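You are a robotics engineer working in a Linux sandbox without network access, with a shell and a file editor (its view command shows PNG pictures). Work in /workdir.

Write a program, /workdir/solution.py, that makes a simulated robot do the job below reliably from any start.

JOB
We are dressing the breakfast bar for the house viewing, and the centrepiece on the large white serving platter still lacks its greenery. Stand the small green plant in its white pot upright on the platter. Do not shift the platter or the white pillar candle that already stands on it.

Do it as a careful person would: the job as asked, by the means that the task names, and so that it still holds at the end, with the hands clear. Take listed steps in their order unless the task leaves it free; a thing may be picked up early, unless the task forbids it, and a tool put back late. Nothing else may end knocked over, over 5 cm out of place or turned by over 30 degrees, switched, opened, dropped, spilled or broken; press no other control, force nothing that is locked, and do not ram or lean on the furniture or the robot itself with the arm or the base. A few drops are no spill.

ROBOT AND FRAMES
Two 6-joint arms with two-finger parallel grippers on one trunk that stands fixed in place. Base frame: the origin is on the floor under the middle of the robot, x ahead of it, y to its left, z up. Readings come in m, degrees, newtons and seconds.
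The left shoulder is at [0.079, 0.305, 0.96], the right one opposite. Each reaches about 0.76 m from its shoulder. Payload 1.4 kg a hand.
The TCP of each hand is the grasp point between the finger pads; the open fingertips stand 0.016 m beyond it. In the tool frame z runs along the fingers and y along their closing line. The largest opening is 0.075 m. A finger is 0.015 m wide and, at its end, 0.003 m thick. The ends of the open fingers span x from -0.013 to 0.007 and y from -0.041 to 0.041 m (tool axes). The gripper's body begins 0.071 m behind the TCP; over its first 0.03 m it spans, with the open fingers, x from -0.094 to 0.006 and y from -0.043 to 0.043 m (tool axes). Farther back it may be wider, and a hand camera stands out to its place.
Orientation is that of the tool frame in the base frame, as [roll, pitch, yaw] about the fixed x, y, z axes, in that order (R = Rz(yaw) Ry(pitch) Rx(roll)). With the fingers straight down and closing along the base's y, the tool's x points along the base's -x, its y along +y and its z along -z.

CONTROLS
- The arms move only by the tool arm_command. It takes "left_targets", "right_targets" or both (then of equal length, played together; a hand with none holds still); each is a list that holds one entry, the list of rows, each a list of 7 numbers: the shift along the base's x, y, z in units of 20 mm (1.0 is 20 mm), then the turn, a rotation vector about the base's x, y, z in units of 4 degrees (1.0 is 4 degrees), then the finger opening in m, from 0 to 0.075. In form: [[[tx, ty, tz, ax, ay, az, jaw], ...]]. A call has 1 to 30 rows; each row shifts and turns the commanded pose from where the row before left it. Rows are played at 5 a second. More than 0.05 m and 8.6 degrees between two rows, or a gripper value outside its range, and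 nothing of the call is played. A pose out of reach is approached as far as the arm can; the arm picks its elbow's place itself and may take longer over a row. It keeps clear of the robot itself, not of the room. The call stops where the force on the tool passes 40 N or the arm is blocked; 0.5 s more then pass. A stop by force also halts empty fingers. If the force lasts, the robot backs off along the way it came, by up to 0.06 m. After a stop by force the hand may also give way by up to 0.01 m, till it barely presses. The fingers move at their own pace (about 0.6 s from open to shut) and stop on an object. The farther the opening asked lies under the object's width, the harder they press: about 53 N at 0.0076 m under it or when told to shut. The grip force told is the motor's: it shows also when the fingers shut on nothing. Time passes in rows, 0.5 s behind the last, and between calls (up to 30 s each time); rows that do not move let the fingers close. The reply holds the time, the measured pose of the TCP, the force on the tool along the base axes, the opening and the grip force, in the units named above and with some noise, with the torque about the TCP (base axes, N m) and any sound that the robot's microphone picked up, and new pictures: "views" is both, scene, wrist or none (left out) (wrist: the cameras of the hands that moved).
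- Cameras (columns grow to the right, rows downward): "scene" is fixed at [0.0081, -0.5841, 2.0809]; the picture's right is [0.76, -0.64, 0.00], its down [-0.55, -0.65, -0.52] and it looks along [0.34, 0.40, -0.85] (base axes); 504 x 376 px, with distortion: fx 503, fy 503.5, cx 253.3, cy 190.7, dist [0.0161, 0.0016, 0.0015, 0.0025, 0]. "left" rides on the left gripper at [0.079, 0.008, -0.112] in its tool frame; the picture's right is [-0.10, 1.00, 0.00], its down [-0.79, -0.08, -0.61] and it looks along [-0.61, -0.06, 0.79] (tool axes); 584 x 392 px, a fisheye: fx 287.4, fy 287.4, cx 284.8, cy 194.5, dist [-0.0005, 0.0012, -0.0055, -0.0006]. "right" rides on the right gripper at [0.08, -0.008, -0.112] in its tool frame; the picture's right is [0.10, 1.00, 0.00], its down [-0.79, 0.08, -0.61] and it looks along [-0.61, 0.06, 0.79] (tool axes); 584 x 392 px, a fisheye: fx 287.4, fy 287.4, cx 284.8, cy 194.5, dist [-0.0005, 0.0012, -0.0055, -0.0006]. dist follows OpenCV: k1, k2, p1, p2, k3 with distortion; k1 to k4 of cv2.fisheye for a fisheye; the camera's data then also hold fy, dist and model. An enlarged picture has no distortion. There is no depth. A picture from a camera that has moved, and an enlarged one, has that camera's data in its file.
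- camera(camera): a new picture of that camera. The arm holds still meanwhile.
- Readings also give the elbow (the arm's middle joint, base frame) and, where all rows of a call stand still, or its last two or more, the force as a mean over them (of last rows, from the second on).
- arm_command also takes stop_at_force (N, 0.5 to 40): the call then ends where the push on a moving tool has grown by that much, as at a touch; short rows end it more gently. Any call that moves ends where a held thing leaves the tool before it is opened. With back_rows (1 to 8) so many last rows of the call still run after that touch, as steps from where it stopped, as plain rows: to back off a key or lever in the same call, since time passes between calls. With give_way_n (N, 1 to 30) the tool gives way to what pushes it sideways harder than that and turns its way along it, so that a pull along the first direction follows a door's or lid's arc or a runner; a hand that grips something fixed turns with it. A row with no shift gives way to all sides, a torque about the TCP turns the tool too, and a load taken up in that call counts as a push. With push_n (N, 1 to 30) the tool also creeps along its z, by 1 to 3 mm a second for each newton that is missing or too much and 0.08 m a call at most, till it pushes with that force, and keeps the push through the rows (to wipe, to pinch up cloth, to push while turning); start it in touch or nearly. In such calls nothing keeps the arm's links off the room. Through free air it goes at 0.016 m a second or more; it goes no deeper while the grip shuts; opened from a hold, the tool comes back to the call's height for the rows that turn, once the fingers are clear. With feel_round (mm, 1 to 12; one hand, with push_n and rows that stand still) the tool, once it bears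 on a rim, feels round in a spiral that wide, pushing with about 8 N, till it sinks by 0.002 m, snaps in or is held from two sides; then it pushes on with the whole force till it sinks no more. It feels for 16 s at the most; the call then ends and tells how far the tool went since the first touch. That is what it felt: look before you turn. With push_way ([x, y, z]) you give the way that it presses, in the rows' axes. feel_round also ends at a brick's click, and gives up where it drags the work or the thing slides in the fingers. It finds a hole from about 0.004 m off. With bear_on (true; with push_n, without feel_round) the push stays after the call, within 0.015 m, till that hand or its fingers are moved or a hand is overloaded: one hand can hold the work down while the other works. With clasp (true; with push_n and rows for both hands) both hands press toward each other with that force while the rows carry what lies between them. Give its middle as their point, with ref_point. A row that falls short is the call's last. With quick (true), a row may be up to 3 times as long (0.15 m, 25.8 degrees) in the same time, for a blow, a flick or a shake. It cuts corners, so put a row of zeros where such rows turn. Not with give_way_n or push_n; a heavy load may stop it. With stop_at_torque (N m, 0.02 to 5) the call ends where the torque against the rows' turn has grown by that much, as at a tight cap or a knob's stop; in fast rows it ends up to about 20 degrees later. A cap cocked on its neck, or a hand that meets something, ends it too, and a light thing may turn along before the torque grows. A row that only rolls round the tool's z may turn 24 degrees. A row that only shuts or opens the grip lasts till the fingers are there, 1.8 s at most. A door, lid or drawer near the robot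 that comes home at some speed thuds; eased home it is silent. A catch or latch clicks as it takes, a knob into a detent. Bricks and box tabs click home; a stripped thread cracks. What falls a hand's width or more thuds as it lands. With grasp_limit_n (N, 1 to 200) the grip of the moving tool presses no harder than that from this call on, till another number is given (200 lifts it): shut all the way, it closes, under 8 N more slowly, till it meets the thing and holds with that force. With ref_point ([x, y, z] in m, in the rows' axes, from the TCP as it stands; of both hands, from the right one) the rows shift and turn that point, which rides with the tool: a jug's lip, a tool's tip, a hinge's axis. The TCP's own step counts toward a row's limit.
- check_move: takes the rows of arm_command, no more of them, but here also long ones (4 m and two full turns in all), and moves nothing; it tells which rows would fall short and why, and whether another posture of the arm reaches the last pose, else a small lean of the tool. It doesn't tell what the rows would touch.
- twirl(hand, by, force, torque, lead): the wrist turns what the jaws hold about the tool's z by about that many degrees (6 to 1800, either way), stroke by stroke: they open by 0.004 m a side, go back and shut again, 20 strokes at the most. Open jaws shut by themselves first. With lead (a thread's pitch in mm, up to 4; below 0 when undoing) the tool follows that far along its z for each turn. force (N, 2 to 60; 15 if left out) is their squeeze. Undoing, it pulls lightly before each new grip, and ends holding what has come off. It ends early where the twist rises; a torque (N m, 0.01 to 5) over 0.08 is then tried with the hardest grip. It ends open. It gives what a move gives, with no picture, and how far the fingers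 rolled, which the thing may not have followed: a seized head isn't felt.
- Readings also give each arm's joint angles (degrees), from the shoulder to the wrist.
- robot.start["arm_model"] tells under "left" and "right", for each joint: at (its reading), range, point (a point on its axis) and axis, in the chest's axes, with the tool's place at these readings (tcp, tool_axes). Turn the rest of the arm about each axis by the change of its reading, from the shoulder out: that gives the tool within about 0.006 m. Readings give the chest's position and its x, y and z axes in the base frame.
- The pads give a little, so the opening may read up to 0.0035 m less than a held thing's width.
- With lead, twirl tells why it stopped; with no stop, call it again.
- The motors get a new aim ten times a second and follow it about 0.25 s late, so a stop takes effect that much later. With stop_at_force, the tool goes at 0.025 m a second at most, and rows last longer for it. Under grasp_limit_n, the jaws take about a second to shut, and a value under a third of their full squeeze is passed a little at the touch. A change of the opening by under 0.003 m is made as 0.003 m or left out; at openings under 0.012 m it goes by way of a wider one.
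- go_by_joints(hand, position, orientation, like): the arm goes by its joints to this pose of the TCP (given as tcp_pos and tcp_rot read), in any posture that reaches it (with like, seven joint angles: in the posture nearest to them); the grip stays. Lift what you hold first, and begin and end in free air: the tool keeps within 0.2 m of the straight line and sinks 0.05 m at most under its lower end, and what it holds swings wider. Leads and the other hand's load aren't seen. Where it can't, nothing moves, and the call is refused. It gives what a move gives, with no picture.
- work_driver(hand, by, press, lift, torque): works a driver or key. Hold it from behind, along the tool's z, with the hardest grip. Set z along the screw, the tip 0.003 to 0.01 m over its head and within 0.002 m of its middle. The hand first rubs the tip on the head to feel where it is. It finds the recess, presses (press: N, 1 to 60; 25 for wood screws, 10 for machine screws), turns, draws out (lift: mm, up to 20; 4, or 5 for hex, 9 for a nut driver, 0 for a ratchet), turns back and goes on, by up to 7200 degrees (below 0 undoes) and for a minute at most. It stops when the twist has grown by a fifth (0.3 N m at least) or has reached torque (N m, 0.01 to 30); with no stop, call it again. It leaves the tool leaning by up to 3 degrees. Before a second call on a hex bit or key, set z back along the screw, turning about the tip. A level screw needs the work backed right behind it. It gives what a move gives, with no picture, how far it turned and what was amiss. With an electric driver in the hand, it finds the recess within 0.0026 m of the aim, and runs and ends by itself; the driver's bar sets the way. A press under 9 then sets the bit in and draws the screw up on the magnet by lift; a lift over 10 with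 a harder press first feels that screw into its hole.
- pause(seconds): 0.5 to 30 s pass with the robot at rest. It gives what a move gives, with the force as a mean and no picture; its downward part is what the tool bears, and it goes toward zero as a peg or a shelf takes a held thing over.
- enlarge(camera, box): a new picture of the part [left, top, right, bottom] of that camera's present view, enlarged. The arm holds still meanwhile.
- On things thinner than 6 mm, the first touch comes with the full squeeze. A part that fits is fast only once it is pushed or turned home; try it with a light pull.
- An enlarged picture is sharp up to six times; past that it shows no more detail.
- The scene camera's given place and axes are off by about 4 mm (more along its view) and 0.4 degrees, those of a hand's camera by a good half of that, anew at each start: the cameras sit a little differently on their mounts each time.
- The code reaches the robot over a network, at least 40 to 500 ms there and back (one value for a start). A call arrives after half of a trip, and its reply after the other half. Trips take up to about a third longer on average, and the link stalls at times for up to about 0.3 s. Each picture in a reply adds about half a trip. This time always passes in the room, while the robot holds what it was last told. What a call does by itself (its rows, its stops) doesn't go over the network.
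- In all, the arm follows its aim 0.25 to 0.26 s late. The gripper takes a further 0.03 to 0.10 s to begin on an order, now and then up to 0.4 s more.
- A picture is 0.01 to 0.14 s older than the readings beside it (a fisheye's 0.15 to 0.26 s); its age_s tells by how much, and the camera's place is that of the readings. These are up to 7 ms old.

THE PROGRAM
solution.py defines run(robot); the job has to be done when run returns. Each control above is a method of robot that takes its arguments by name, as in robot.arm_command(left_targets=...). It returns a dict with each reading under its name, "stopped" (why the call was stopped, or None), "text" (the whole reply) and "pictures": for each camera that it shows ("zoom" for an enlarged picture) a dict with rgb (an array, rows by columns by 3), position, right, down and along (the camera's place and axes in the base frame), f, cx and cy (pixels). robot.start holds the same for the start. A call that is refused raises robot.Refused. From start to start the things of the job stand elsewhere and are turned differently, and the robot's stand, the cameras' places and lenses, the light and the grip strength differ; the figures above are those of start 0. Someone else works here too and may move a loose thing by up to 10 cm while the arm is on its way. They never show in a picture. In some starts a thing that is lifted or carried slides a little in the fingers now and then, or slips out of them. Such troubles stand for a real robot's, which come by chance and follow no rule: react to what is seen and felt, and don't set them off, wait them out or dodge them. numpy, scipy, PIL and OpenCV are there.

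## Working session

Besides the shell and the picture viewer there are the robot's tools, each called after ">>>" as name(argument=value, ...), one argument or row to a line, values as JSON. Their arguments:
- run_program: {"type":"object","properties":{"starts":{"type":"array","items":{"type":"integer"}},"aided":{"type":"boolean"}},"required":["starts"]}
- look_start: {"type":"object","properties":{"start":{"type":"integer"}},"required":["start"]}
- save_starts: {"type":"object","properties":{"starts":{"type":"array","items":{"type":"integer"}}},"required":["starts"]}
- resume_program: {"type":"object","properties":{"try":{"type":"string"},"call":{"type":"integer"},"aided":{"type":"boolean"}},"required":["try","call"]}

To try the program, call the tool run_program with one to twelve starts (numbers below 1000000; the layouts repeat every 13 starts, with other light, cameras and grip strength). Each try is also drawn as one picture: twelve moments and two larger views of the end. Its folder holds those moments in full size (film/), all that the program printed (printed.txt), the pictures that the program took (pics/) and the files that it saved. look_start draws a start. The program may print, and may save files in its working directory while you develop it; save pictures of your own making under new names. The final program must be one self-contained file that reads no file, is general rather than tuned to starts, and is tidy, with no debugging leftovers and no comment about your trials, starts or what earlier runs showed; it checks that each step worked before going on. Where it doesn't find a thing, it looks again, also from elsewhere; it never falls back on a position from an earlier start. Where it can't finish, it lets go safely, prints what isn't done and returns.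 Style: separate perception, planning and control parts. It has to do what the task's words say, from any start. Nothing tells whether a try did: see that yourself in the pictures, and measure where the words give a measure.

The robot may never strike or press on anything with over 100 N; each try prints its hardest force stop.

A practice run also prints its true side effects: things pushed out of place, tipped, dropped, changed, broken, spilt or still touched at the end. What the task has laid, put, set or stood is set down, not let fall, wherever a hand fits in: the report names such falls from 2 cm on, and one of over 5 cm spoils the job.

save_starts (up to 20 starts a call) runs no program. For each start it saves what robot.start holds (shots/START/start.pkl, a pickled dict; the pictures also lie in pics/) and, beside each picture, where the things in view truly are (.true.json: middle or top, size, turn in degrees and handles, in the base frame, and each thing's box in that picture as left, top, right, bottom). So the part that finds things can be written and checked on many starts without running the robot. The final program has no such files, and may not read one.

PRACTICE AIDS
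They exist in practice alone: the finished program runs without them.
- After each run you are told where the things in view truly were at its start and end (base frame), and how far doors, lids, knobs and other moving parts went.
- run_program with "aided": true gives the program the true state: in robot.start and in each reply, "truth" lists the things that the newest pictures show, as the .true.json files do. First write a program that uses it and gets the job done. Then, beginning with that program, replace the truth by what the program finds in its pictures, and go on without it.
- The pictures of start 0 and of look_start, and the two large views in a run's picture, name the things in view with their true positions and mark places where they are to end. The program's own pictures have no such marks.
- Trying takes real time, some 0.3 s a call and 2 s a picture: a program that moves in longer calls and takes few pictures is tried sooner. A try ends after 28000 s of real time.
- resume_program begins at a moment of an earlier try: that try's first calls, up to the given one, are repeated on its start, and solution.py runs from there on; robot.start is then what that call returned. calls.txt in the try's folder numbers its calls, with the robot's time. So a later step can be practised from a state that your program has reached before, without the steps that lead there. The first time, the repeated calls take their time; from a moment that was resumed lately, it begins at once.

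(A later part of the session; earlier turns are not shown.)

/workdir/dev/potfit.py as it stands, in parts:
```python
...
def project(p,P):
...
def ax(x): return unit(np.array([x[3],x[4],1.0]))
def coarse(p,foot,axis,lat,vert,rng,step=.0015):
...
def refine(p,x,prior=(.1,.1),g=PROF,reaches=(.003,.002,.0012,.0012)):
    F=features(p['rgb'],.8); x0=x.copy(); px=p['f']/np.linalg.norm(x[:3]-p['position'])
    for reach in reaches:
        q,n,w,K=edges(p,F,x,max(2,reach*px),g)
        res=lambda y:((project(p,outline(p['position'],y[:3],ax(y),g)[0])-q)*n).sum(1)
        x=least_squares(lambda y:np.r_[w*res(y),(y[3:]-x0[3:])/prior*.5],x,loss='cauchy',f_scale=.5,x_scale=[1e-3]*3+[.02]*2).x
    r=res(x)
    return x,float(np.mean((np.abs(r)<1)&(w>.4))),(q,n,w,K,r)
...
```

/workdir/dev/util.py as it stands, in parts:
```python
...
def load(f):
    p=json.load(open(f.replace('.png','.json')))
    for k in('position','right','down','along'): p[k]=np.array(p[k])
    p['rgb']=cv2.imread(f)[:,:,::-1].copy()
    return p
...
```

```bash
cd /workdir; cat runs/004_start3/printed.txt | cut -c1-260; cat runs/005_start10/printed.txt | cut -c1-260
```

```text
up t 2.1 cmd [ 0.2918 -0.3777  1.1   ] err mm [  0.5   0.1 -66.9] rot [-0.1 -0.3 -0. ] F [-2.9, 0.9, -2.1] gap 0.075 0.1 q [-15.4, 4.0, 0.0, 88.2, 87.5, 90.3, -15.9] STOP None
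above t 6.1 cmd [ 0.3548 -0.0283  1.1   ] err mm [  0.6  -1.2 -63.2] rot [ 0.4 -0.  -0.3] F [2.9, 0.6, 3.2] gap 0.075 0.1 q [42.4, -7.6, 0.0, 112.1, 23.2, 89.8, 0.2] STOP None
mid t 8.5 cmd [ 0.3548 -0.0283  0.99  ] err mm [  0.8  -1.5 -62.8] rot [ 0.4 -0.2 -0.3] F [-0.2, 0.8, 2.6] gap 0.075 0.1 q [42.4, -1.6, 0.0, 132.5, -3.3, 90.0, 0.1] STOP None
pre t 10.2 cmd [ 0.3695 -0.0148  0.95  ] err mm [ -3.1  -4.4 -39.5] rot [ 1.  -1.1 -0.4] F [0.3, 0.5, -0.5] gap 0.075 0.0 q [42.6, 3.3, 0.0, 132.8, -9.6, 90.4, 0.2] STOP stopped in row 3 (right hand): the force on the tool passed its limit at 40 N (the reading
clock: 10.2
left_tcp_pos: [0.2937, 0.3774, 0.8846]
left_tcp_rot: [179.5, 0.4, -179.9]
left_force: [-0.2, 0.3, 0.2]
left_ft_torque: [0.03, 0.0, 0.0]
left_finger_gap: 0.075
left_grasp_force: 0.1
left_joint angles: [-15.4, 7.2, 0.0, 119.0, 53.2, 90.4, -15.3]
left_elbow: [0.1109, 0.3138, 1.2219]
right_tcp_pos: [0.3664, -0.0192, 0.9105]
right_tcp_rot: [-179.9, 53.5, -137.7]
right_force: [0.3, 0.5, -0.5]
right_ft_torque: [-0.06, 0.02, 0.01]
right_finger_gap: 0.075
right_grasp_force: 0.0
right_joint angles: [42.6, 3.3, 0.0, 132.8, -9.6, 90.4, 0.2]
right_elbow: [0.0861, -0.276, 1.224]
right joints allow a turn about the tool's z of: [120.0, -120.0]
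chest position: [-0.0001, 0.0002, 0.96]
chest axes: [[1.0, 0.0, 0.0], [0.0, 1.0, 0.0], [0.0, 0.0, 1.0]]
stops so far: 1, the hardest at 40 N
stopped in row 3 (right hand): the force on the tool passed its limit at 40 N (the readings are from after the stop); the commanded pose is now the measured one
{'name': 'small pot plant', 'centre': [0.443, 0.053, 0.955], 'size': [0.102, 0.092, 0.11], 'yaw': -173.0, 'tilt': 0, 'foot_top_z': [0.9, 1.01]}
clock: 10.2
left_tcp_pos: [0.2937, 0.3774, 0.8846]
left_tcp_rot: [179.5, 0.4, -179.9]
left_force: [-0.2, 0.3, 0.2]
left_ft_torque: [0.03, 0.0, 0.0]
left_finger_gap: 0.075
left_grasp_force: 0.1
left_joint angles: [-15.4, 7.2, 0.0, 119.0, 53.2, 90.4, -15.3]
left_elbow: [0.1109, 0.3138, 1.2219]
right_tcp_pos: [0.3664, -0.0192, 0.9105]
right_tcp_rot: [-179.9, 53.5, -137.7]
right_force: [0.3, 0.5, -0.5]
right_ft_torque: [-0.06, 0.02, 0.01]
right_finger_gap: 0.075
right_grasp_force: 0.0
right_joint angles: [42.6, 3.3, 0.0, 132.8, -9.6, 90.4, 0.2]
right_elbow: [0.0861, -0.276, 1.224]
right joints allow a turn about the tool's z of: [120.0, -120.0]
chest position: [-0.0001, 0.0002, 0.96]
chest axes: [[1.0, 0.0, 0.0], [0.0, 1.0, 0.0], [0.0, 0.0, 1.0]]
stops so far: 1, the hardest at 40 N
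stopped in row 3 (right hand): the force on the tool passed its limit at 40 N (the readings are from after the stop); the commanded pose is now the measured one
in 0.06 t 13.3 cmd [0.3989 0.0123 0.94  ] err mm [-1.7 -1.4  0.9] rot [ 0.4 -0.5 -0.1] F [-1.9, -2.3, -0.8] gap 0.075 0.0 q [42.8, 9.2, 0.0, 117.6, 0.6, 90.2, 0.1] STOP None
{'name': 'small pot plant', 'centre': [0.443, 0.053, 0.955], 'size': [0.102, 0.092, 0.11], 'yaw': -173.0, 'tilt': 0, 'foot_top_z': [0.9, 1.01]}
in 0.04 t 15.1 cmd [0.4136 0.0259 0.9391] err mm [-1.7 -1.6  0.5] rot [ 0.4 -0.4 -0.2] F [-3.1, -3.3, -1.2] gap 0.075 0.1 q [42.7, 13.4, 0.0, 112.7, 1.3, 90.2, 0.1] STOP None
{'name': 'small pot plant', 'centre': [0.443, 0.053, 0.955], 'size': [0.102, 0.092, 0.11], 'yaw': -173.0, 'tilt': 0, 'foot_top_z': [0.9, 1.01]}
in 0.02 t 16.9 cmd [0.4283 0.0394 0.9395] err mm [-2.2 -1.4  1.5] rot [ 0.4 -0.4 -0.2] F [-3.3, -3.0, -0.4] gap 0.075 0.0 q [42.8, 17.3, 0.0, 107.4, 2.7, 90.3, 0.2] STOP None
{'name': 'small pot plant', 'centre': [0.444, 0.057, 0.955], 'size': [0.102, 0.092, 0.11], 'yaw': -170.0, 'tilt': 1, 'foot_top_z': [0.9, 1.01]}
in 0.01 t 18.5 cmd [0.4356 0.0462 0.9385] err mm [-1.6 -1.7  2.2] rot [ 0.4 -0.5 -0.3] F [-3.7, -2.8, 0.5] gap 0.075 0.0 q [42.7, 19.4, 0.0, 104.6, 3.4, 90.3, 0.2] STOP None
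{'name': 'small pot plant', 'centre': [0.446, 0.062, 0.955], 'size': [0.102, 0.092, 0.11], 'yaw': -165.0, 'tilt': 1, 'foot_top_z': [0.899, 1.012]}
in 0.0 t 20.1 cmd [0.443  0.053  0.9378] err mm [-1.5 -1.3  1.5] rot [ 0.4 -0.4 -0.3] F [-3.4, -2.0, -0.9] gap 0.075 0.1 q [42.7, 21.6, 0.0, 101.9, 3.9, 90.2, 0.2] STOP None
{'name': 'small pot plant', 'centre': [0.453, 0.069, 0.955], 'size': [0.102, 0.092, 0.11], 'yaw': -165.0, 'tilt': 0, 'foot_top_z': [0.9, 1.01]}
close t 22.8 cmd [0.443  0.053  0.9378] err mm [-1.6 -1.1  1.7] rot [ 0.1 -0.1 -0.2] F [-3.1, -2.9, -0.8] gap 0.072 17.3 q [42.7, 21.8, 0.0, 101.2, 4.8, 90.1, 0.1] STOP None
{'name': 'small pot plant', 'centre': [0.454, 0.071, 0.955], 'size': [0.102, 0.092, 0.11], 'yaw': -167.0, 'tilt': 1, 'foot_top_z': [0.899, 1.011]}
lift t 26.8 cmd [0.443  0.053  0.9778] err mm [-2.8 -0.6 -9.5] rot [-0.9  1.1  0.1] F [-2.1, -3.3, -2.0] gap 0.0317 0.0 q [42.8, 20.8, 0.0, 94.8, 13.7, 90.0, 0.0] STOP stopped in row 7 (right hand): the held thing left the tool; the commanded pose is now the m
clock: 26.8
left_tcp_pos: [0.2937, 0.3773, 0.8846]
left_tcp_rot: [179.5, 0.4, -179.9]
left_force: [-0.2, -0.1, 0.3]
left_mean force: [0.04, 0.06, -0.08]
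left_ft_torque: [0.03, 0.0, -0.01]
left_finger_gap: 0.075
left_grasp_force: 0.1
left_joint angles: [-15.4, 7.2, 0.0, 119.0, 53.2, 90.4, -15.3]
left_elbow: [0.1109, 0.3138, 1.2219]
right_tcp_pos: [0.4402, 0.0524, 0.9683]
right_tcp_rot: [179.9, 50.6, -137.3]
right_force: [-2.1, -3.3, -2.0]
right_mean force: [0.69, 0.52, -2.18]
right_ft_torque: [0.04, -0.11, 0.03]
right_finger_gap: 0.0317
right_grasp_force: 0.0
right_joint angles: [42.8, 20.8, 0.0, 94.8, 13.7, 90.0, 0.0]
right_elbow: [0.1429, -0.2228, 1.2071]
right joints allow a turn about the tool's z of: [120.0, -120.0]
chest position: [-0.0001, 0.0002, 0.96]
chest axes: [[1.0, 0.0, 0.0], [0.0, 1.0, 0.0], [0.0, 0.0, 1.0]]
stops so far: 1, the hardest at 40 N
stopped in row 7 (right hand): the held thing left the tool; the commanded pose is now the measured one
{'name': 'small pot plant', 'centre': [0.413, 0.129, 0.931], 'size': [0.102, 0.092, 0.11], 'yaw': 148.0, 'tilt': 72, 'foot_top_z': [0.849, 1.013]}
down t 29.9 cmd [0.4402 0.0524 0.9283] err mm [ 0.5 -0.6  7.6] rot [ 0.5 -0.5 -0.1] F [-0.4, 0.4, 1.0] gap 0.0 39.6 q [42.7, 22.4, 0.0, 100.7, 5.6, 90.0, 0.1] STOP None
{'name': 'small pot plant', 'centre': [0.413, 0.129, 0.931], 'size': [0.102, 0.092, 0.11], 'yaw': 148.0, 'tilt': 72, 'foot_top_z': [0.849, 1.013]}
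open t 32.3 cmd [0.4402 0.0524 0.9283] err mm [ 1.  -0.7  5.7] rot [ 0.2 -0.5 -0.3] F [-0.4, -0.7, 0.3] gap 0.0745 0.1 q [42.7, 22.6, 0.0, 100.7, 5.6, 90.1, 0.1] STOP None
{'name': 'small pot plant', 'centre': [0.405, 0.148, 0.931], 'size': [0.102, 0.092, 0.11], 'yaw': 140.0, 'tilt': 72, 'foot_top_z': [0.849, 1.013]}
back t 35.7 cmd [ 0.3667 -0.0154  0.9283] err mm [ 0.8 -1.  -1.8] rot [-0.4  0.3 -0.1] F [3.4, 2.3, 0.5] gap 0.0745 0.0 q [42.7, 3.2, 0.0, 126.1, 0.5, 90.0, 0.0] STOP None
{'name': 'small pot plant', 'centre': [0.405, 0.148, 0.931], 'size': [0.102, 0.092, 0.11], 'yaw': 140.0, 'tilt': 72, 'foot_top_z': [0.849, 1.013]}
up t 1.9 cmd [0.2723 0.3762 1.    ] err mm [ 0.4 -0.9 -2.4] rot [-0.3  0.6  0.1] F [-2.0, -0.8, -2.7] gap 0.0751 0.0 q [-16.5, -0.3, 0.0, 101.0, 80.0, 89.6, -16.9] STOP None
above t 5.3 cmd [0.3461 0.1583 1.025 ] err mm [-0.3  0.4  4.6] rot [-0.2 -0.5 -0.1] F [0.6, -0.6, 1.1] gap 0.0751 0.0 q [34.1, -34.3, 0.0, 139.7, 10.3, 107.3, 8.2] STOP None
pre t 10.1 cmd [0.3557 0.1557 0.935 ] err mm [ 1.3 -3.5 -1.1] rot [-0.3 -0.1  0.1] F [0.0, 1.0, 2.4] gap 0.0751 0.1 q [36.3, -15.8, 0.0, 170.1, -53.8, 111.0, 4.1] STOP None
   REL  fwd 77.9 lat 2.9 tcpz 33.9 [0.433, 0.135, 0.955] yaw 95.0 tilt 0
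in 0.04 t 12.8 cmd [0.3944 0.1454 0.925 ] err mm [-3.3  3.7 -3.7] rot [0.5 0.3 0.4] F [-1.5, 0.8, 2.0] gap 0.0751 0.1 q [31.9, -2.6, 0.0, 164.8, -61.3, 107.1, 2.9] STOP None
   REL  fwd 44.1 lat -3.1 tcpz 21.3 [0.433, 0.135, 0.955] yaw 95.0 tilt 0
in 0.02 t 15.0 cmd [0.4137 0.1402 0.925 ] err mm [-0.1 -0.2  4.4] rot [-0.1 -0.6  0.1] F [-3.0, -0.2, 1.4] gap 0.0751 0.0 q [30.7, 0.9, 0.0, 159.8, -61.0, 105.6, 2.6] STOP None
   REL  fwd 20.0 lat 0.2 tcpz 29.4 [0.433, 0.135, 0.955] yaw 95.0 tilt 0
in 0.01 t 16.6 cmd [0.4233 0.1376 0.925 ] err mm [-1.4  1.5 -3.8] rot [ 0.2  0.5 -0.2] F [-2.3, 0.9, 2.2] gap 0.0751 0.1 q [29.6, 4.1, 0.0, 158.1, -61.4, 104.1, 2.6] STOP None
   REL  fwd 11.8 lat -1.0 tcpz 21.2 [0.433, 0.135, 0.955] yaw 95.0 tilt 0
in 0.0 t 18.3 cmd [0.433 0.135 0.925] err mm [ 1.9 -0.5  2.5] rot [-0.2 -0.3  0.2] F [-2.6, 1.4, 0.2] gap 0.0751 0.0 q [29.3, 5.5, 0.0, 155.1, -60.6, 104.3, 2.6] STOP None
   REL  fwd 1.2 lat -0.2 tcpz 27.5 [0.436, 0.134, 0.955] yaw 92.0 tilt 1
close t 21.1 cmd [0.433 0.135 0.925] err mm [ 2.3 -0.1  1. ] rot [-0.2 -0.2  0.1] F [-1.9, 1.0, 1.7] gap 0.0649 0.3 q [29.1, 5.8, 0.0, 155.0, -60.7, 103.9, 2.6] STOP None
   REL  fwd 3.1 lat -1.1 tcpz 26.0 [0.438, 0.133, 0.956] yaw 90.0 tilt 2
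close t 23.6 cmd [0.433 0.135 0.925] err mm [ 2.  -0.7  1.5] rot [-0.3 -0.1 -0.2] F [-1.2, 0.2, 0.6] gap 0.0592 0.0 q [29.1, 5.8, 0.0, 155.0, -60.7, 103.7, 2.7] STOP None
   REL  fwd 6.3 lat 3.5 tcpz 26.5 [0.442, 0.136, 0.957] yaw 89.0 tilt 5
close t 25.7 cmd [0.433 0.135 0.925] err mm [ 2.  -0.7  1.5] rot [-0.3 -0.1 -0.2] F [-0.9, 0.8, 0.5] gap 0.053 0.1 q [29.1, 5.8, 0.0, 155.0, -60.7, 103.7, 2.7] STOP None
   REL  fwd 7.3 lat 3.7 tcpz 26.5 [0.443, 0.136, 0.957] yaw 90.0 tilt 7
close t 27.7 cmd [0.433 0.135 0.925] err mm [ 2.1 -0.7  1.5] rot [-0.3 -0.1 -0.1] F [-1.1, 0.8, 0.7] gap 0.052 10.2 q [29.1, 5.8, 0.0, 155.0, -60.7, 103.7, 2.7] STOP None
   REL  fwd 7.2 lat 3.7 tcpz 26.5 [0.443, 0.136, 0.958] yaw 90.0 tilt 7
clock: 30.1
left_tcp_pos: [0.4351, 0.1343, 0.9265]
left_tcp_rot: [-178.5, 80.2, 166.4]
left_force: [-1.7, 0.3, 0.3]
left_mean force: [-1.37, 0.16, 0.56]
left_ft_torque: [-0.03, -0.04, 0.03]
left_finger_gap: 0.052
left_grasp_force: 10.2
left_joint angles: [29.1, 5.8, 0.0, 155.0, -60.7, 103.6, 2.7]
left_elbow: [0.101, 0.277, 1.223]
right_tcp_pos: [0.293, -0.3761, 0.8842]
right_tcp_rot: [179.7, 0.2, -179.6]
right_force: [-0.2, 0.3, -0.1]
right_mean force: [-0.17, 0.05, 0.0]
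right_ft_torque: [0.02, 0.03, 0.04]
right_finger_gap: 0.0751
right_grasp_force: 0.1
right_joint angles: [-15.5, 7.4, 0.0, 119.1, 53.5, 89.7, -15.9]
right_elbow: [0.112, -0.314, 1.2219]
chest position: [-0.0, 0.0001, 0.9599]
chest axes: [[1.0, 0.0, 0.0], [0.0, 1.0, 0.0], [0.0, 0.0, 1.0]]
lift t 32.4 cmd [0.433 0.135 0.965] err mm [ -4.6   2.2 -15.6] rot [ 1.3  2.4 -0.4] F [0.7, 0.3, -4.2] gap 0.052 10.0 q [29.2, -3.8, 0.0, 152.5, -45.7, 103.6, 2.5] STOP None
   REL  fwd 8.8 lat 4.3 tcpz 49.4 [0.438, 0.139, 0.979] yaw 90.0 tilt 10
clock: 34.3
left_tcp_pos: [0.4284, 0.1372, 0.9496]
left_tcp_rot: [177.4, 77.4, 162.1]
left_force: [1.2, -0.5, -4.8]
left_mean force: [0.44, 0.26, -4.33]
left_ft_torque: [-0.07, -0.02, -0.01]
left_finger_gap: 0.0517
left_grasp_force: 10.2
left_joint angles: [29.2, -3.8, 0.0, 152.5, -45.6, 103.6, 2.5]
left_elbow: [0.062, 0.299, 1.2229]
right_tcp_pos: [0.293, -0.3761, 0.8842]
right_tcp_rot: [179.7, 0.2, -179.6]
right_force: [0.1, 0.4, 0.3]
right_mean force: [-0.01, 0.08, 0.23]
right_ft_torque: [0.04, 0.07, 0.01]
right_finger_gap: 0.0751
right_grasp_force: 0.1
right_joint angles: [-15.5, 7.4, 0.0, 119.1, 53.5, 89.7, -15.9]
right_elbow: [0.112, -0.314, 1.2219]
chest position: [-0.0, 0.0001, 0.9599]
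chest axes: [[1.0, 0.0, 0.0], [0.0, 1.0, 0.0], [0.0, 0.0, 1.0]]
down t 36.8 cmd [0.433 0.135 0.925] err mm [ 3.4 -0.6  7. ] rot [-0.1 -0.5  0.2] F [0.4, 0.7, 2.1] gap 0.0517 9.9 q [29.1, 4.7, 0.0, 154.6, -59.5, 104.1, 2.4] STOP None
   REL  fwd 7.9 lat 3.7 tcpz 32.0 [0.445, 0.136, 0.963] yaw 90.0 tilt 7
open t 38.9 cmd [0.433 0.135 0.925] err mm [ 4.1 -0.7  9.6] rot [-0.4 -1.1  0.6] F [-0.4, 1.2, 0.3] gap 0.0748 0.0 q [29.4, 4.7, 0.0, 154.5, -60.2, 104.8, 2.4] STOP None
   REL  fwd 6.2 lat 7.5 tcpz 34.6 [0.445, 0.14, 0.957] yaw 89.0 tilt 6
back t 41.7 cmd [0.3654 0.1531 0.925 ] err mm [ 3.9 -1.6  8.8] rot [-0.7 -1.8 -0.3] F [3.3, -1.9, -2.6] gap 0.0748 0.1 q [34.2, -10.2, 0.0, 169.5, -60.8, 108.6, 3.0] STOP None
   REL  fwd 67.3 lat 10.6 tcpz 33.8 [0.437, 0.144, 0.955] yaw 96.0 tilt 0
```

```bash
cd /workdir; cat > dev/kin2.py <<'E'
import numpy as np,pickle
def unit(v): return v/np.linalg.norm(v,axis=-1,keepdims=True)
UP=np.array([0,0,1.])
def wrap(a): return (a+np.pi)%(2*np.pi)-np.pi
class Kinematics:
    def __init__(s,start,hand):
        m=start['arm_model'][hand]; k=[0,1,3,4,5,6]; c=np.array(start['chest position'])
        s.at=np.radians(m['at'])[k]; s.lim=np.radians(m['range'])[k]
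        pt=np.array(m['point'])[k]+c; ax=unit(np.array(m['axis'])[k]); R=np.array(m['tool_axes']).T
        s.root=pt[0]
        t=np.linalg.lstsq(np.stack([ax[4],-ax[5]],1),pt[5]-pt[4],rcond=None)[0]
        W=pt[4]+t[0]*ax[4]
        s.offset=R.T@(np.array(m['tcp'])+c-W)
        out=np.cross(ax[1],UP)
        pl=lambda P:(P-s.root)@out+1j*P[2]
        s.shoulder=pl(pt[1]); s.links=np.abs(np.diff([pl(pt[1]),pl(pt[2]),pl(pt[3]),pl(W)]))
        raw=s.raw(np.array(m['tcp'])+c,R)[0]
        s.sign=np.array([np.sign(ax[0][2]),-1,-1,-1,np.sign(ax[4]@np.cross(R[:,2],ax[1])),np.sign(ax[5]@R[:,2])])
        s.zero=raw
    def raw(s,p,R):
        W=p-R@s.offset; d=(W-s.root)*[1,1,0]; out=unit(d); n=np.cross(UP,out); z=R[...,2]
        d4=(z*out).sum(-1)+1j*z[...,2]; side=np.arcsin(np.clip((z*n).sum(-1),-1,1)); d4=d4/np.abs(d4)
        a,b,c=s.links
        v=np.linalg.norm(d,axis=-1)+1j*W[...,2]-c*d4-s.shoulder; L=np.abs(v)
        bend=np.arccos(np.clip((L*L-a*a-b*b)/(2*a*b),-1,1))
        up=np.angle(v)+np.arctan2(b*np.sin(bend),a+b*np.cos(bend))
        wr=wrap(np.angle(d4)-(up-bend))
        y0=unit(n-(n*z).sum(-1)[...,None]*z); y=R[...,1]
        roll=np.arctan2((np.cross(y0,y)*z).sum(-1),(y0*y).sum(-1))
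        return np.stack([np.arctan2(d[...,1],d[...,0]),up,-bend,wr,side,roll],-1),a+b-L
    def joints(s,p,R):
        raw,spare=s.raw(p,R); mid=s.lim.mean(1)
        q=s.at+s.sign*wrap(raw-s.zero)
        q[...,5]=wrap(q[...,5])
        return q,spare
    def slack(s,p,R):
        q,spare=s.joints(p,R)
        return np.degrees(np.minimum(q-s.lim[:,0],s.lim[:,1]-q).min(-1)),spare
def toolR(pitch,head):
    p,h=np.broadcast_arrays(np.radians(pitch),np.radians(head))
    z=np.stack([np.cos(p)*np.cos(h),np.cos(p)*np.sin(h),-np.sin(p)],-1); y=np.stack([-np.sin(h),np.cos(h),0*h],-1)
    return np.stack([np.cross(y,z),y,z],-1)
def flipR(phi,head): return toolR(180-np.asarray(phi),np.asarray(head)+180)
S=pickle.load(open('/workdir/shots/0/start.pkl','rb'))
if __name__=='__main__':
    from kin import Kin
    np.set_printoptions(precision=4,suppress=True,linewidth=150)
    for h in('left','right'):
        k=Kinematics(S,h); K=Kin(S,h); print(k.offset,k.links,k.shoulder,k.sign)
        rng=np.random.default_rng(0)
        for i in range(5):
            q=k.at+rng.uniform(-.6,.6,6)*[1,1,1,1,2,3]; p,R,_,_=K.fk(q); print(np.degrees(k.joints(p,R)[0]-q))
E
cd dev; python3 kin2.py
```

```text
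[0.044  0.0001 0.1663] [0.264  0.2523 0.0739] (0.020014492234521272+0.9601j) [-1. -1. -1. -1.  1. -1.]
[-0.0079  0.0037 -0.0156  0.0137  0.001  -0.0103]
[-0.0103 -0.0101 -0.0045  0.0162 -0.0017 -0.0108]
[ 0.0011  0.0059 -0.006   0.0126  0.0054  0.0041]
[-0.0033  0.0057 -0.01    0.0063  0.0057 -0.0077]
[ 0.0096  0.0072 -0.0033  0.0017 -0.018   0.0005]
[0.044  0.     0.1663] [0.264  0.2522 0.074 ] (0.020014481908620284+0.9601j) [ 1. -1. -1. -1. -1.  1.]
[-0.0011  0.0083 -0.0035 -0.005   0.003  -0.0023]
[-0.0057 -0.0028 -0.0105  0.0109  0.004  -0.0054]
[ 0.0022  0.0044 -0.0004 -0.0004  0.0049  0.0019]
[ 0.0004  0.0057  0.0035 -0.0088  0.0033 -0.0008]
[ 0.0057 -0.0005 -0.0122  0.0146 -0.0062  0.0025]
```

```bash
cd /workdir/dev; cat > t2.py <<'E'
from kin2 import *
from scipy.spatial.transform import Rotation as Rot
k=Kinematics(S,'left')
rs=np.arange(.25,.80,.005)
def rng(R,h):
    p=np.stack([.06+rs,.3+0*rs,.9+h+0*rs],-1); sl,sp=k.slack(p,np.broadcast_to(R,(len(rs),3,3)))
    ok=(sl>0)&(sp>0.003)
    return '%.2f-%.3f'%(rs[ok].min(),rs[ok].max()) if ok.any() else '    -     '
for roll in(0,8,15):
  print('roll',roll)
  hs=range(20,140,10)
  print('   ',*['%10d'%h for h in hs])
  for phi,h in((30,.058),(35,.051),(40,.044),(47,.035),(55,.03),(62,.03),(70,.03)):
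    print('%3d'%phi,*[rng(Rot.from_rotvec(roll*np.array([np.cos(np.radians(hd)),np.sin(np.radians(hd)),0]),degrees=True).as_matrix()@flipR(phi,hd),h) for hd in hs])
print('normal')
hs=range(0,120,10)
print('   ',*['%10d'%h for h in hs])
for phi,h in((25,.045),(30,.032),(40,.03),(60,.03),(75,.03),(90,.03)):
    print('%3d'%phi,*[rng(toolR(phi,hd),h) for hd in hs])
E
python3 t2.py
```

```text
roll 0
            20         30         40         50         60         70         80         90        100        110        120        130
 30     -          -      0.25-0.275 0.25-0.375 0.25-0.615 0.25-0.555 0.25-0.475 0.25-0.295     -          -          -          -     
 35     -          -      0.25-0.280 0.25-0.390 0.25-0.605 0.25-0.555 0.25-0.485 0.25-0.370     -          -          -          -     
 40     -          -      0.25-0.280 0.25-0.405 0.25-0.600 0.25-0.550 0.25-0.495 0.25-0.405 0.25-0.300     -          -          -     
 47     -          -      0.25-0.280 0.25-0.420 0.25-0.590 0.25-0.550 0.25-0.505 0.25-0.435 0.25-0.360 0.25-0.290     -          -     
 55     -          -      0.25-0.270 0.25-0.420 0.25-0.575 0.25-0.545 0.25-0.505 0.25-0.455 0.25-0.400 0.25-0.345 0.25-0.300 0.25-0.260
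 62     -          -      0.25-0.250 0.25-0.410 0.25-0.565 0.25-0.535 0.25-0.500 0.25-0.460 0.25-0.420 0.25-0.380 0.25-0.340 0.25-0.305
 70     -          -          -      0.25-0.375 0.25-0.550 0.25-0.525 0.25-0.500 0.25-0.470 0.25-0.435 0.25-0.405 0.25-0.380 0.25-0.355
roll 8
            20         30         40         50         60         70         80         90        100        110        120        130
 30     -          -      0.25-0.275 0.25-0.370 0.25-0.590 0.25-0.540 0.25-0.410     -          -          -          -          -     
 35     -          -      0.25-0.280 0.25-0.385 0.25-0.585 0.25-0.535 0.25-0.435 0.25-0.290     -          -          -          -     
 40     -          -      0.25-0.285 0.25-0.400 0.25-0.575 0.25-0.530 0.25-0.445 0.25-0.340     -          -          -          -     
 47     -          -      0.25-0.285 0.25-0.420 0.25-0.565 0.25-0.520 0.25-0.455 0.25-0.380 0.25-0.300     -          -          -     
 55     -          -      0.25-0.275 0.25-0.430 0.25-0.550 0.25-0.510 0.25-0.455 0.25-0.400 0.25-0.345 0.25-0.295 0.25-0.250     -     
 62     -          -      0.25-0.260 0.25-0.425 0.25-0.535 0.25-0.495 0.25-0.455 0.25-0.405 0.25-0.365 0.25-0.325 0.25-0.290 0.25-0.265
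 70     -          -          -      0.25-0.405 0.25-0.515 0.25-0.480 0.25-0.445 0.25-0.410 0.25-0.380 0.25-0.350 0.25-0.330 0.25-0.310
roll 15
            20         30         40         50         60         70         80         90        100        110        120        130
 30     -          -      0.25-0.275 0.25-0.370 0.25-0.580 0.25-0.505 0.25-0.325     -          -          -          -          -     
 35     -          -      0.25-0.280 0.25-0.385 0.25-0.570 0.25-0.500 0.25-0.365     -          -          -          -          -     
 40     -          -      0.25-0.285 0.25-0.405 0.25-0.560 0.25-0.490 0.25-0.385 0.25-0.270     -          -          -          -     
 47     -          -      0.25-0.290 0.25-0.425 0.25-0.545 0.25-0.480 0.25-0.400 0.25-0.320     -          -          -          -     
 55     -          -      0.25-0.285 0.25-0.440 0.25-0.525 0.25-0.470 0.25-0.405 0.25-0.340 0.25-0.285     -          -          -     
 62     -          -      0.25-0.275 0.25-0.445 0.25-0.500 0.25-0.450 0.25-0.400 0.25-0.350 0.25-0.305 0.25-0.270     -          -     
 70     -          -      0.25-0.255 0.25-0.435 0.25-0.470 0.25-0.430 0.25-0.390 0.25-0.355 0.25-0.325 0.25-0.300 0.25-0.280 0.25-0.265
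normal
             0         10         20         30         40         50         60         70         80         90        100        110
 25 0.25-0.715 0.25-0.710 0.25-0.705 0.25-0.690 0.25-0.665 0.25-0.640 0.25-0.600 0.25-0.550 0.34-0.450     -          -          -     
 30 0.25-0.700 0.25-0.695 0.25-0.690 0.25-0.675 0.25-0.655 0.25-0.630 0.25-0.595 0.25-0.550 0.29-0.485     -          -          -     
 40 0.25-0.660 0.25-0.660 0.25-0.650 0.25-0.640 0.25-0.620 0.25-0.600 0.25-0.570 0.25-0.535 0.25-0.495 0.29-0.410     -          -     
 60 0.25-0.570 0.25-0.570 0.25-0.565 0.25-0.560 0.25-0.550 0.25-0.540 0.25-0.525 0.25-0.510 0.25-0.490 0.25-0.460 0.25-0.425     -     
 75 0.25-0.505 0.25-0.505 0.25-0.505 0.25-0.500 0.25-0.500 0.25-0.495 0.25-0.495 0.25-0.490 0.25-0.480 0.25-0.470 0.25-0.460 0.25-0.450
 90 0.25-0.430 0.25-0.430 0.25-0.435 0.25-0.435 0.25-0.440 0.25-0.445 0.25-0.450 0.25-0.460 0.25-0.465 0.25-0.475 0.25-0.480 0.25-0.490
```

```bash
cd /workdir/dev; cat > t2.py <<'E'
from kin2 import *
from scipy.spatial.transform import Rotation as Rot
k=Kinematics(S,'left')
rs=np.arange(.25,.80,.002)
def rng(R,h):
    p=np.stack([.06+rs,.3+0*rs,.9+h+0*rs],-1); sl,sp=k.slack(p,np.broadcast_to(R,(len(rs),3,3)))
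    ok=(sl>0)&(sp>0.003)
    return '%.3f'%(rs[ok].max()) if ok.any() else '  -  '
for roll in(0,-5,-10,-15,-20):
  print('roll',roll)
  hs=range(44,72,2)
  print('   ',*['%5d'%h for h in hs])
  for phi,h in((25,.064),(30,.058),(35,.051),(40,.044),(47,.035),(55,.03)):
    print('%3d'%phi,*[rng(Rot.from_rotvec(roll*np.array([np.cos(np.radians(hd)),np.sin(np.radians(hd)),0]),degrees=True).as_matrix()@flipR(phi,hd),h) for hd in hs])
E
python3 t2.py
```

```text
roll 0
       44    46    48    50    52    54    56    58    60    62    64    66    68    70
 25 0.300 0.316 0.336 0.358 0.386 0.416 0.454 0.498 0.554 0.612 0.600 0.588 0.574 0.562
 30 0.310 0.328 0.352 0.378 0.408 0.444 0.488 0.544 0.614 0.604 0.592 0.582 0.570 0.558
 35 0.318 0.338 0.364 0.394 0.430 0.472 0.526 0.594 0.606 0.596 0.586 0.576 0.566 0.556
 40 0.322 0.346 0.374 0.408 0.448 0.498 0.564 0.608 0.600 0.590 0.582 0.572 0.562 0.554
 47 0.324 0.350 0.382 0.420 0.470 0.532 0.606 0.598 0.590 0.582 0.574 0.566 0.558 0.550
 55 0.314 0.344 0.380 0.424 0.482 0.556 0.590 0.584 0.578 0.570 0.564 0.558 0.550 0.544
roll -5
       44    46    48    50    52    54    56    58    60    62    64    66    68    70
 25 0.302 0.320 0.340 0.364 0.392 0.424 0.462 0.510 0.568 0.620 0.610 0.598 0.584 0.572
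 30 0.312 0.332 0.356 0.382 0.414 0.454 0.500 0.560 0.624 0.614 0.604 0.592 0.582 0.570
 35 0.320 0.342 0.368 0.400 0.436 0.482 0.540 0.614 0.618 0.608 0.600 0.590 0.580 0.568
 40 0.324 0.348 0.378 0.414 0.456 0.510 0.580 0.620 0.612 0.604 0.596 0.586 0.578 0.568
 47 0.324 0.350 0.384 0.426 0.476 0.542 0.620 0.612 0.604 0.598 0.590 0.582 0.574 0.566
 55 0.310 0.340 0.378 0.424 0.484 0.564 0.606 0.600 0.594 0.588 0.582 0.574 0.568 0.562
roll -10
       44    46    48    50    52    54    56    58    60    62    64    66    68    70
 25 0.306 0.326 0.346 0.370 0.400 0.434 0.476 0.526 0.590 0.628 0.618 0.606 0.594 0.582
 30 0.316 0.338 0.362 0.390 0.426 0.466 0.518 0.582 0.634 0.624 0.614 0.604 0.594 0.582
 35 0.324 0.348 0.376 0.408 0.448 0.498 0.560 0.638 0.630 0.620 0.612 0.602 0.592 0.582
 40 0.328 0.354 0.384 0.422 0.468 0.528 0.604 0.634 0.626 0.618 0.608 0.600 0.592 0.582
 47 0.324 0.354 0.390 0.434 0.488 0.562 0.632 0.626 0.620 0.612 0.604 0.598 0.590 0.582
 55 0.310 0.340 0.380 0.428 0.494 0.582 0.622 0.616 0.610 0.604 0.598 0.592 0.586 0.578
roll -15
       44    46    48    50    52    54    56    58    60    62    64    66    68    70
 25 0.312 0.332 0.354 0.380 0.412 0.448 0.494 0.550 0.622 0.636 0.626 0.616 0.604 0.592
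 30 0.322 0.346 0.372 0.402 0.440 0.486 0.542 0.614 0.644 0.634 0.624 0.614 0.604 0.594
 35 0.330 0.356 0.386 0.422 0.466 0.522 0.592 0.648 0.640 0.632 0.624 0.614 0.604 0.594
 40 0.334 0.362 0.394 0.436 0.488 0.554 0.642 0.646 0.638 0.630 0.622 0.614 0.606 0.596
 47 0.328 0.360 0.398 0.446 0.510 0.594 0.646 0.640 0.634 0.626 0.620 0.612 0.604 0.598
 55 0.310 0.342 0.384 0.438 0.512 0.614 0.638 0.632 0.626 0.620 0.614 0.608 0.602 0.596
roll -20
       44    46    48    50    52    54    56    58    60    62    64    66    68    70
 25 0.320 0.342 0.366 0.394 0.428 0.470 0.520 0.584 0.652 0.644 0.634 0.624 0.614 0.602
 30 0.332 0.356 0.384 0.420 0.462 0.512 0.578 0.660 0.652 0.644 0.634 0.624 0.616 0.604
 35 0.340 0.368 0.400 0.442 0.492 0.556 0.640 0.658 0.650 0.642 0.634 0.626 0.616 0.608
 40 0.342 0.374 0.410 0.458 0.518 0.596 0.664 0.656 0.650 0.642 0.634 0.626 0.618 0.610
 47 0.336 0.370 0.414 0.470 0.542 0.644 0.660 0.654 0.648 0.640 0.634 0.628 0.620 0.612
 55 0.312 0.348 0.394 0.458 0.544 0.656 0.652 0.648 0.642 0.636 0.632 0.626 0.620 0.614
```

```bash
cd /workdir; cat dev/t_fit.py; grep POSE runs/007_start5/printed.txt | head -3; grep POSE runs/007_start7/printed.txt | head -2;  grep POSE runs/007_start17/printed.txt | head -2; grep -c POSE runs/006*/printed.txt; cat runs/007_start5/pics/005_zoom.json; ls shots/0 shots/0/pics 2>/dev/null; cat shots/0/*scene*.true.json 2>/dev/null | head -50
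```

```text
from util import load
from potfit import *
import glob,time
out=[];data=[]
for run,P,ids in(('006_start13',(0.641,0.074),'005 007 011 013 020 022'),('006_start1',(0.669,0.183),'004 007 010 013 018 021')):
  for i in ids.split():
    p=load(f'runs/{run}/pics/{i}_zoom.png'); t=time.time()
    sc,f=coarse(p,np.array([*P,.9]),np.array([0,0,1.]),.025,.025,np.arange(-.03,.031,.01))
    x,q,e=refine(p,np.r_[f,0,0]); data.append((p,x))
    print(run,i,'score %.2f q %.2f'%(sc,q),((x[:3]-[*P,.9])*1000).round(1),np.degrees(x[3:]).round(1),'cam h %.1f'%((p['position']-x[:3])@ax(x)*1000),[round(float(np.median(e[4][e[3]==k])),2) for k in range(5)],round(time.time()-t,2))
    out.append(draw(p,x))
cv2.imwrite('dev/t.png',np.vstack([np.hstack(out[i:i+4]) for i in range(0,12,4)]))
POSE {'name': 'small pot plant', 'centre': [0.479, 0.115, 0.955], 'size': [0.102, 0.092, 0.11], 'yaw': 0.0, 'tilt': 0, 'foot_top_z': [0.9, 1.01]}
POSE {'name': 'small pot plant', 'centre': [0.479, 0.115, 0.955], 'size': [0.102, 0.092, 0.11], 'yaw': 0.0, 'tilt': 0, 'foot_top_z': [0.9, 1.01]}
POSE {'name': 'small pot plant', 'centre': [0.479, 0.115, 0.955], 'size': [0.102, 0.092, 0.11], 'yaw': 0.0, 'tilt': 0, 'foot_top_z': [0.9, 1.01]}
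POSE {'name': 'small pot plant', 'centre': [0.547, 0.161, 0.955], 'size': [0.102, 0.092, 0.11], 'yaw': 84.0, 'tilt': 0, 'foot_top_z': [0.9, 1.01]}
POSE {'name': 'small pot plant', 'centre': [0.547, 0.161, 0.955], 'size': [0.102, 0.092, 0.11], 'yaw': 84.0, 'tilt': 0, 'foot_top_z': [0.9, 1.01]}
POSE {'name': 'small pot plant', 'centre': [0.488, 0.301, 0.955], 'size': [0.102, 0.092, 0.11], 'yaw': -138.0, 'tilt': 0, 'foot_top_z': [0.9, 1.01]}
POSE {'name': 'small pot plant', 'centre': [0.488, 0.301, 0.955], 'size': [0.102, 0.092, 0.11], 'yaw': -138.0, 'tilt': 0, 'foot_top_z': [0.9, 1.01]}
runs/006_start1/printed.txt:0
runs/006_start13/printed.txt:0
{"position": [0.2649, 0.2176, 0.9948], "right": [0.4581, 0.8854, 0.078], "down": [-0.0436, -0.0652, 0.997], "along": [0.8878, -0.4602, 0.0088], "f": 636.6, "cx": 278.4, "cy": 423.8, "age_s": 0.192}shots/0:
pics
start.pkl

shots/0/pics:
000_left.json
000_left.png
000_left.true.json
000_right.json
000_right.png
000_right.true.json
000_scene.json
000_scene.png
000_scene.true.json
```

```bash
cd /workdir; cat > dev/carve.py <<'E'
from util import load
from potfit import *
import glob,time,pickle
out=[];data=[]
for run,P,yaw in(('007_start5',(0.479,0.115),0),('007_start7',(0.547,0.161),84),('007_start17',(0.488,0.301),-138),('006_start13',(0.641,0.074),164),('006_start1',(0.669,0.183),-171)):
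  for f in sorted(glob.glob(f'runs/{run}/pics/*_zoom.png')):
    p=load(f)
    if p['rgb'].shape[0]!=584 or p['position'][2]>1.3: continue
    sc,ft=coarse(p,np.array([*P,.9]),np.array([0,0,1.]),.025,.025,np.arange(-.03,.031,.01))
    x,q,e=refine(p,np.r_[ft,0,0])
    print(f,'q %.2f'%q,((x[:3]-[*P,.9])*1000).round(1),np.degrees(x[3:]).round(1))
    if q>.8: data.append((f,x,yaw))
pickle.dump(data,open('dev/carve.pkl','wb'))
E
python3 dev/carve.py
```

```text
runs/007_start5/pics/005_zoom.png q 0.96 [ 0.3 -8.9  1.6] [-3.1  0.6]
runs/007_start5/pics/007_zoom.png q 0.90 [ 0.3 -7.5  0.7] [-3.   0.2]
runs/007_start5/pics/009_zoom.png q 0.93 [ 0.1 -5.8 -0.8] [-2.3 -0.2]
runs/007_start5/pics/012_zoom.png q 0.90 [-1.5 -3.  -2.2] [-1.9 -1.1]
runs/007_start5/pics/014_zoom.png q 0.93 [ 1.1 -3.4 -0.7] [-2.8 -0.5]
runs/007_start5/pics/016_zoom.png q 0.96 [ 1.3 -7.6  1.8] [-3.2  0.6]
runs/007_start5/pics/019_zoom.png q 0.90 [ 0.2 -8.6  1.8] [-2.6  0.8]
runs/007_start5/pics/021_zoom.png q 0.79 [-1.3 -9.   1.2] [-2.3  0.3]
runs/007_start5/pics/023_zoom.png q 0.84 [-2.5 -9.3  2.2] [-2.5  2.4]
runs/007_start7/pics/005_zoom.png q 0.93 [  5.   -9.1 -15.2] [-0.   0.1]
runs/007_start7/pics/007_zoom.png q 0.90 [  6.3  -6.9 -13.8] [-0.7 -0.8]
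runs/007_start7/pics/009_zoom.png q 0.90 [  6.7  -3.1 -10.5] [-0.7 -1.9]
runs/007_start7/pics/012_zoom.png q 0.88 [ 6.8 -1.2 -6. ] [-1.  -2.9]
runs/007_start7/pics/014_zoom.png q 0.94 [  7.9  -0.5 -10.1] [-0.9 -2.1]
runs/007_start7/pics/016_zoom.png q 0.88 [  5.6  -9.  -15. ] [-0.   0.1]
runs/007_start7/pics/019_zoom.png q 0.94 [  3.3 -12.  -13.8] [-0.1  1.6]
runs/007_start7/pics/021_zoom.png q 0.90 [  0.7 -14.  -11.3] [0.6 2.5]
runs/007_start7/pics/023_zoom.png q 0.81 [ -1.  -16.1  -8.1] [1.4 2.5]
runs/007_start17/pics/005_zoom.png q 0.89 [  9.7  -1.7 -18.1] [0.8 0.9]
runs/007_start17/pics/007_zoom.png q 0.91 [ 10.    2.4 -19.2] [ 0.7 -0.1]
runs/007_start17/pics/010_zoom.png q 0.89 [  9.2   6.4 -19.9] [ 1.3 -0.3]
runs/007_start17/pics/012_zoom.png q 0.83 [  6.8  10.1 -18.2] [ 2.1 -1. ]
runs/007_start17/pics/015_zoom.png q 0.86 [  9.   9. -20.] [ 1.3 -0.5]
runs/007_start17/pics/017_zoom.png q 0.93 [  9.3  -0.2 -17.4] [0.4 1. ]
runs/007_start17/pics/020_zoom.png q 0.90 [  8.9  -3.7 -13.1] [-0.2  2.6]
runs/007_start17/pics/022_zoom.png q 0.93 [ 8.6 -5.4 -7.4] [-0.6  3.7]
runs/007_start17/pics/024_zoom.png q 0.83 [ 8.7 -4.7 -1.1] [-0.3  4.5]
runs/006_start13/pics/005_zoom.png q 0.84 [ 17.9 -19.1   5.9] [-2.5  0.4]
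runs/006_start13/pics/007_zoom.png q 0.98 [ 14.  -13.7  14.1] [-4.8  1.5]
runs/006_start13/pics/011_zoom.png q 0.88 [14.6 -8.2 14.7] [-7.1  1.7]
runs/006_start13/pics/013_zoom.png q 0.85 [13.4 -8.8 14.1] [-2.7 -0.4]
runs/006_start13/pics/020_zoom.png q 0.97 [15.8 -7.3 16.8] [-6.8  1. ]
runs/006_start13/pics/022_zoom.png q 0.86 [14.  -7.3 15.8] [-2.8 -1.1]
runs/006_start1/pics/004_zoom.png q 0.77 [21.5 -3.3 -9.4] [ 1.1 -1. ]
runs/006_start1/pics/007_zoom.png q 0.98 [13.  -2.9  2.4] [-1.8  1.5]
runs/006_start1/pics/010_zoom.png q 0.94 [15.6 -0.2  3.1] [-3.9  1.9]
runs/006_start1/pics/013_zoom.png q 0.94 [15.7 -0.1  3.9] [-4.7  2.9]
runs/006_start1/pics/018_zoom.png q 0.98 [14.5 -1.4  4.1] [-4.8  2.7]
runs/006_start1/pics/021_zoom.png q 0.97 [15.1 -2.5  4.6] [-5.5  2.8]/workdir/dev/potfit.py:23: RuntimeWarning: invalid value encountered in arccos
  k=(g['r2']-g['r1'])/(g['z2']-g['z1']); ac=np.arccos(np.clip((g['r1']+k*(zc-g['z1']))/rho,-1,1)); al=np.arccos(g['rl']/rho)
```

```bash
cd /workdir; cat > dev/carve2.py <<'E'
from util import load
from potfit import *
import pickle
data=pickle.load(open('dev/carve.pkl','rb'))
g=np.arange(-.066,.0661,.002); gz=np.arange(.066,.125,.002)
V=np.stack(np.meshgrid(g,g,gz,indexing='ij'),-1)
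miss=np.zeros(V.shape[:3]); ims=[]
for f,x,yaw in data:
    p=load(f); a=ax(x); e1=np.array([np.cos(np.radians(yaw)),np.sin(np.radians(yaw)),0]); e1=unit(e1-a*(e1@a)); e2=np.cross(a,e1)
    W=x[:3]+V@np.array([e1,e2,a]); uv=project(p,W)
    r=cv2.GaussianBlur(p['rgb'],(0,0),1).astype(float)
    m=((r[...,1]+4)/(r[...,0]+4)>1.13)&((r[...,1]+4)/(r[...,2]+4)>1.13)
    m=cv2.morphologyEx(m.astype(np.uint8),cv2.MORPH_CLOSE,np.ones((7,7)))
    n,lab,st,_=cv2.connectedComponentsWithStats(m); c=project(p,x[:3]+.092*a).astype(int)
    w=lab[c[1]-15:c[1]+15,c[0]-15:c[0]+15]; w=w[w>0]
    if len(w)==0: continue
    m=(lab==np.bincount(w).argmax()).astype(np.uint8)
    h=cv2.convexHull(np.argwhere(m)[:,::-1].astype(np.int32)); m=np.zeros_like(m); cv2.fillPoly(m,[h],1); m=cv2.dilate(m,np.ones((3,3)))
    o=p['rgb'][:,:,::-1].copy(); cv2.polylines(o,[h],True,(0,0,255)); ims.append(cv2.resize(o[c[1]-100:c[1]+100,max(0,c[0]-170):c[0]+170],(255,150)))
    u=np.clip(uv.round().astype(int),0,583); miss+=m[u[...,1],u[...,0]]==0
K=miss<=2
P=V[K]; print(P.min(0),P.max(0))
for z in range(0,len(gz),3):
    Q=V[:,:,z][K[:,:,z]]
    if len(Q): print('%.3f'%gz[z],[int(round((Q[:,:2]@[np.cos(a),np.sin(a)]).max()*1000)) for a in np.radians(range(0,360,30))])
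while len(ims)%6: ims.append(ims[0]*0)
cv2.imwrite('dev/t.png',np.vstack([np.hstack(ims[i:i+6]) for i in range(0,len(ims),6)]))
E
python3 dev/carve2.py
```

```text
[-0.042 -0.044  0.068] [0.056 0.046 0.108]
0.072 [48, 44, 36, 32, 20, 16, 18, 21, 22, 30, 41, 45]
0.078 [56, 52, 51, 44, 37, 32, 32, 34, 34, 42, 49, 53]
0.084 [54, 54, 52, 46, 42, 41, 40, 39, 36, 42, 53, 54]
0.090 [48, 49, 47, 44, 44, 44, 42, 42, 37, 40, 48, 48]
0.096 [42, 44, 43, 40, 41, 40, 38, 38, 33, 36, 46, 47]
0.102 [34, 37, 37, 34, 33, 31, 26, 26, 24, 26, 34, 35]
0.108 [14, 17, 19, 16, 10, 1, -8, -11, -7, 0, 7, 12]
```

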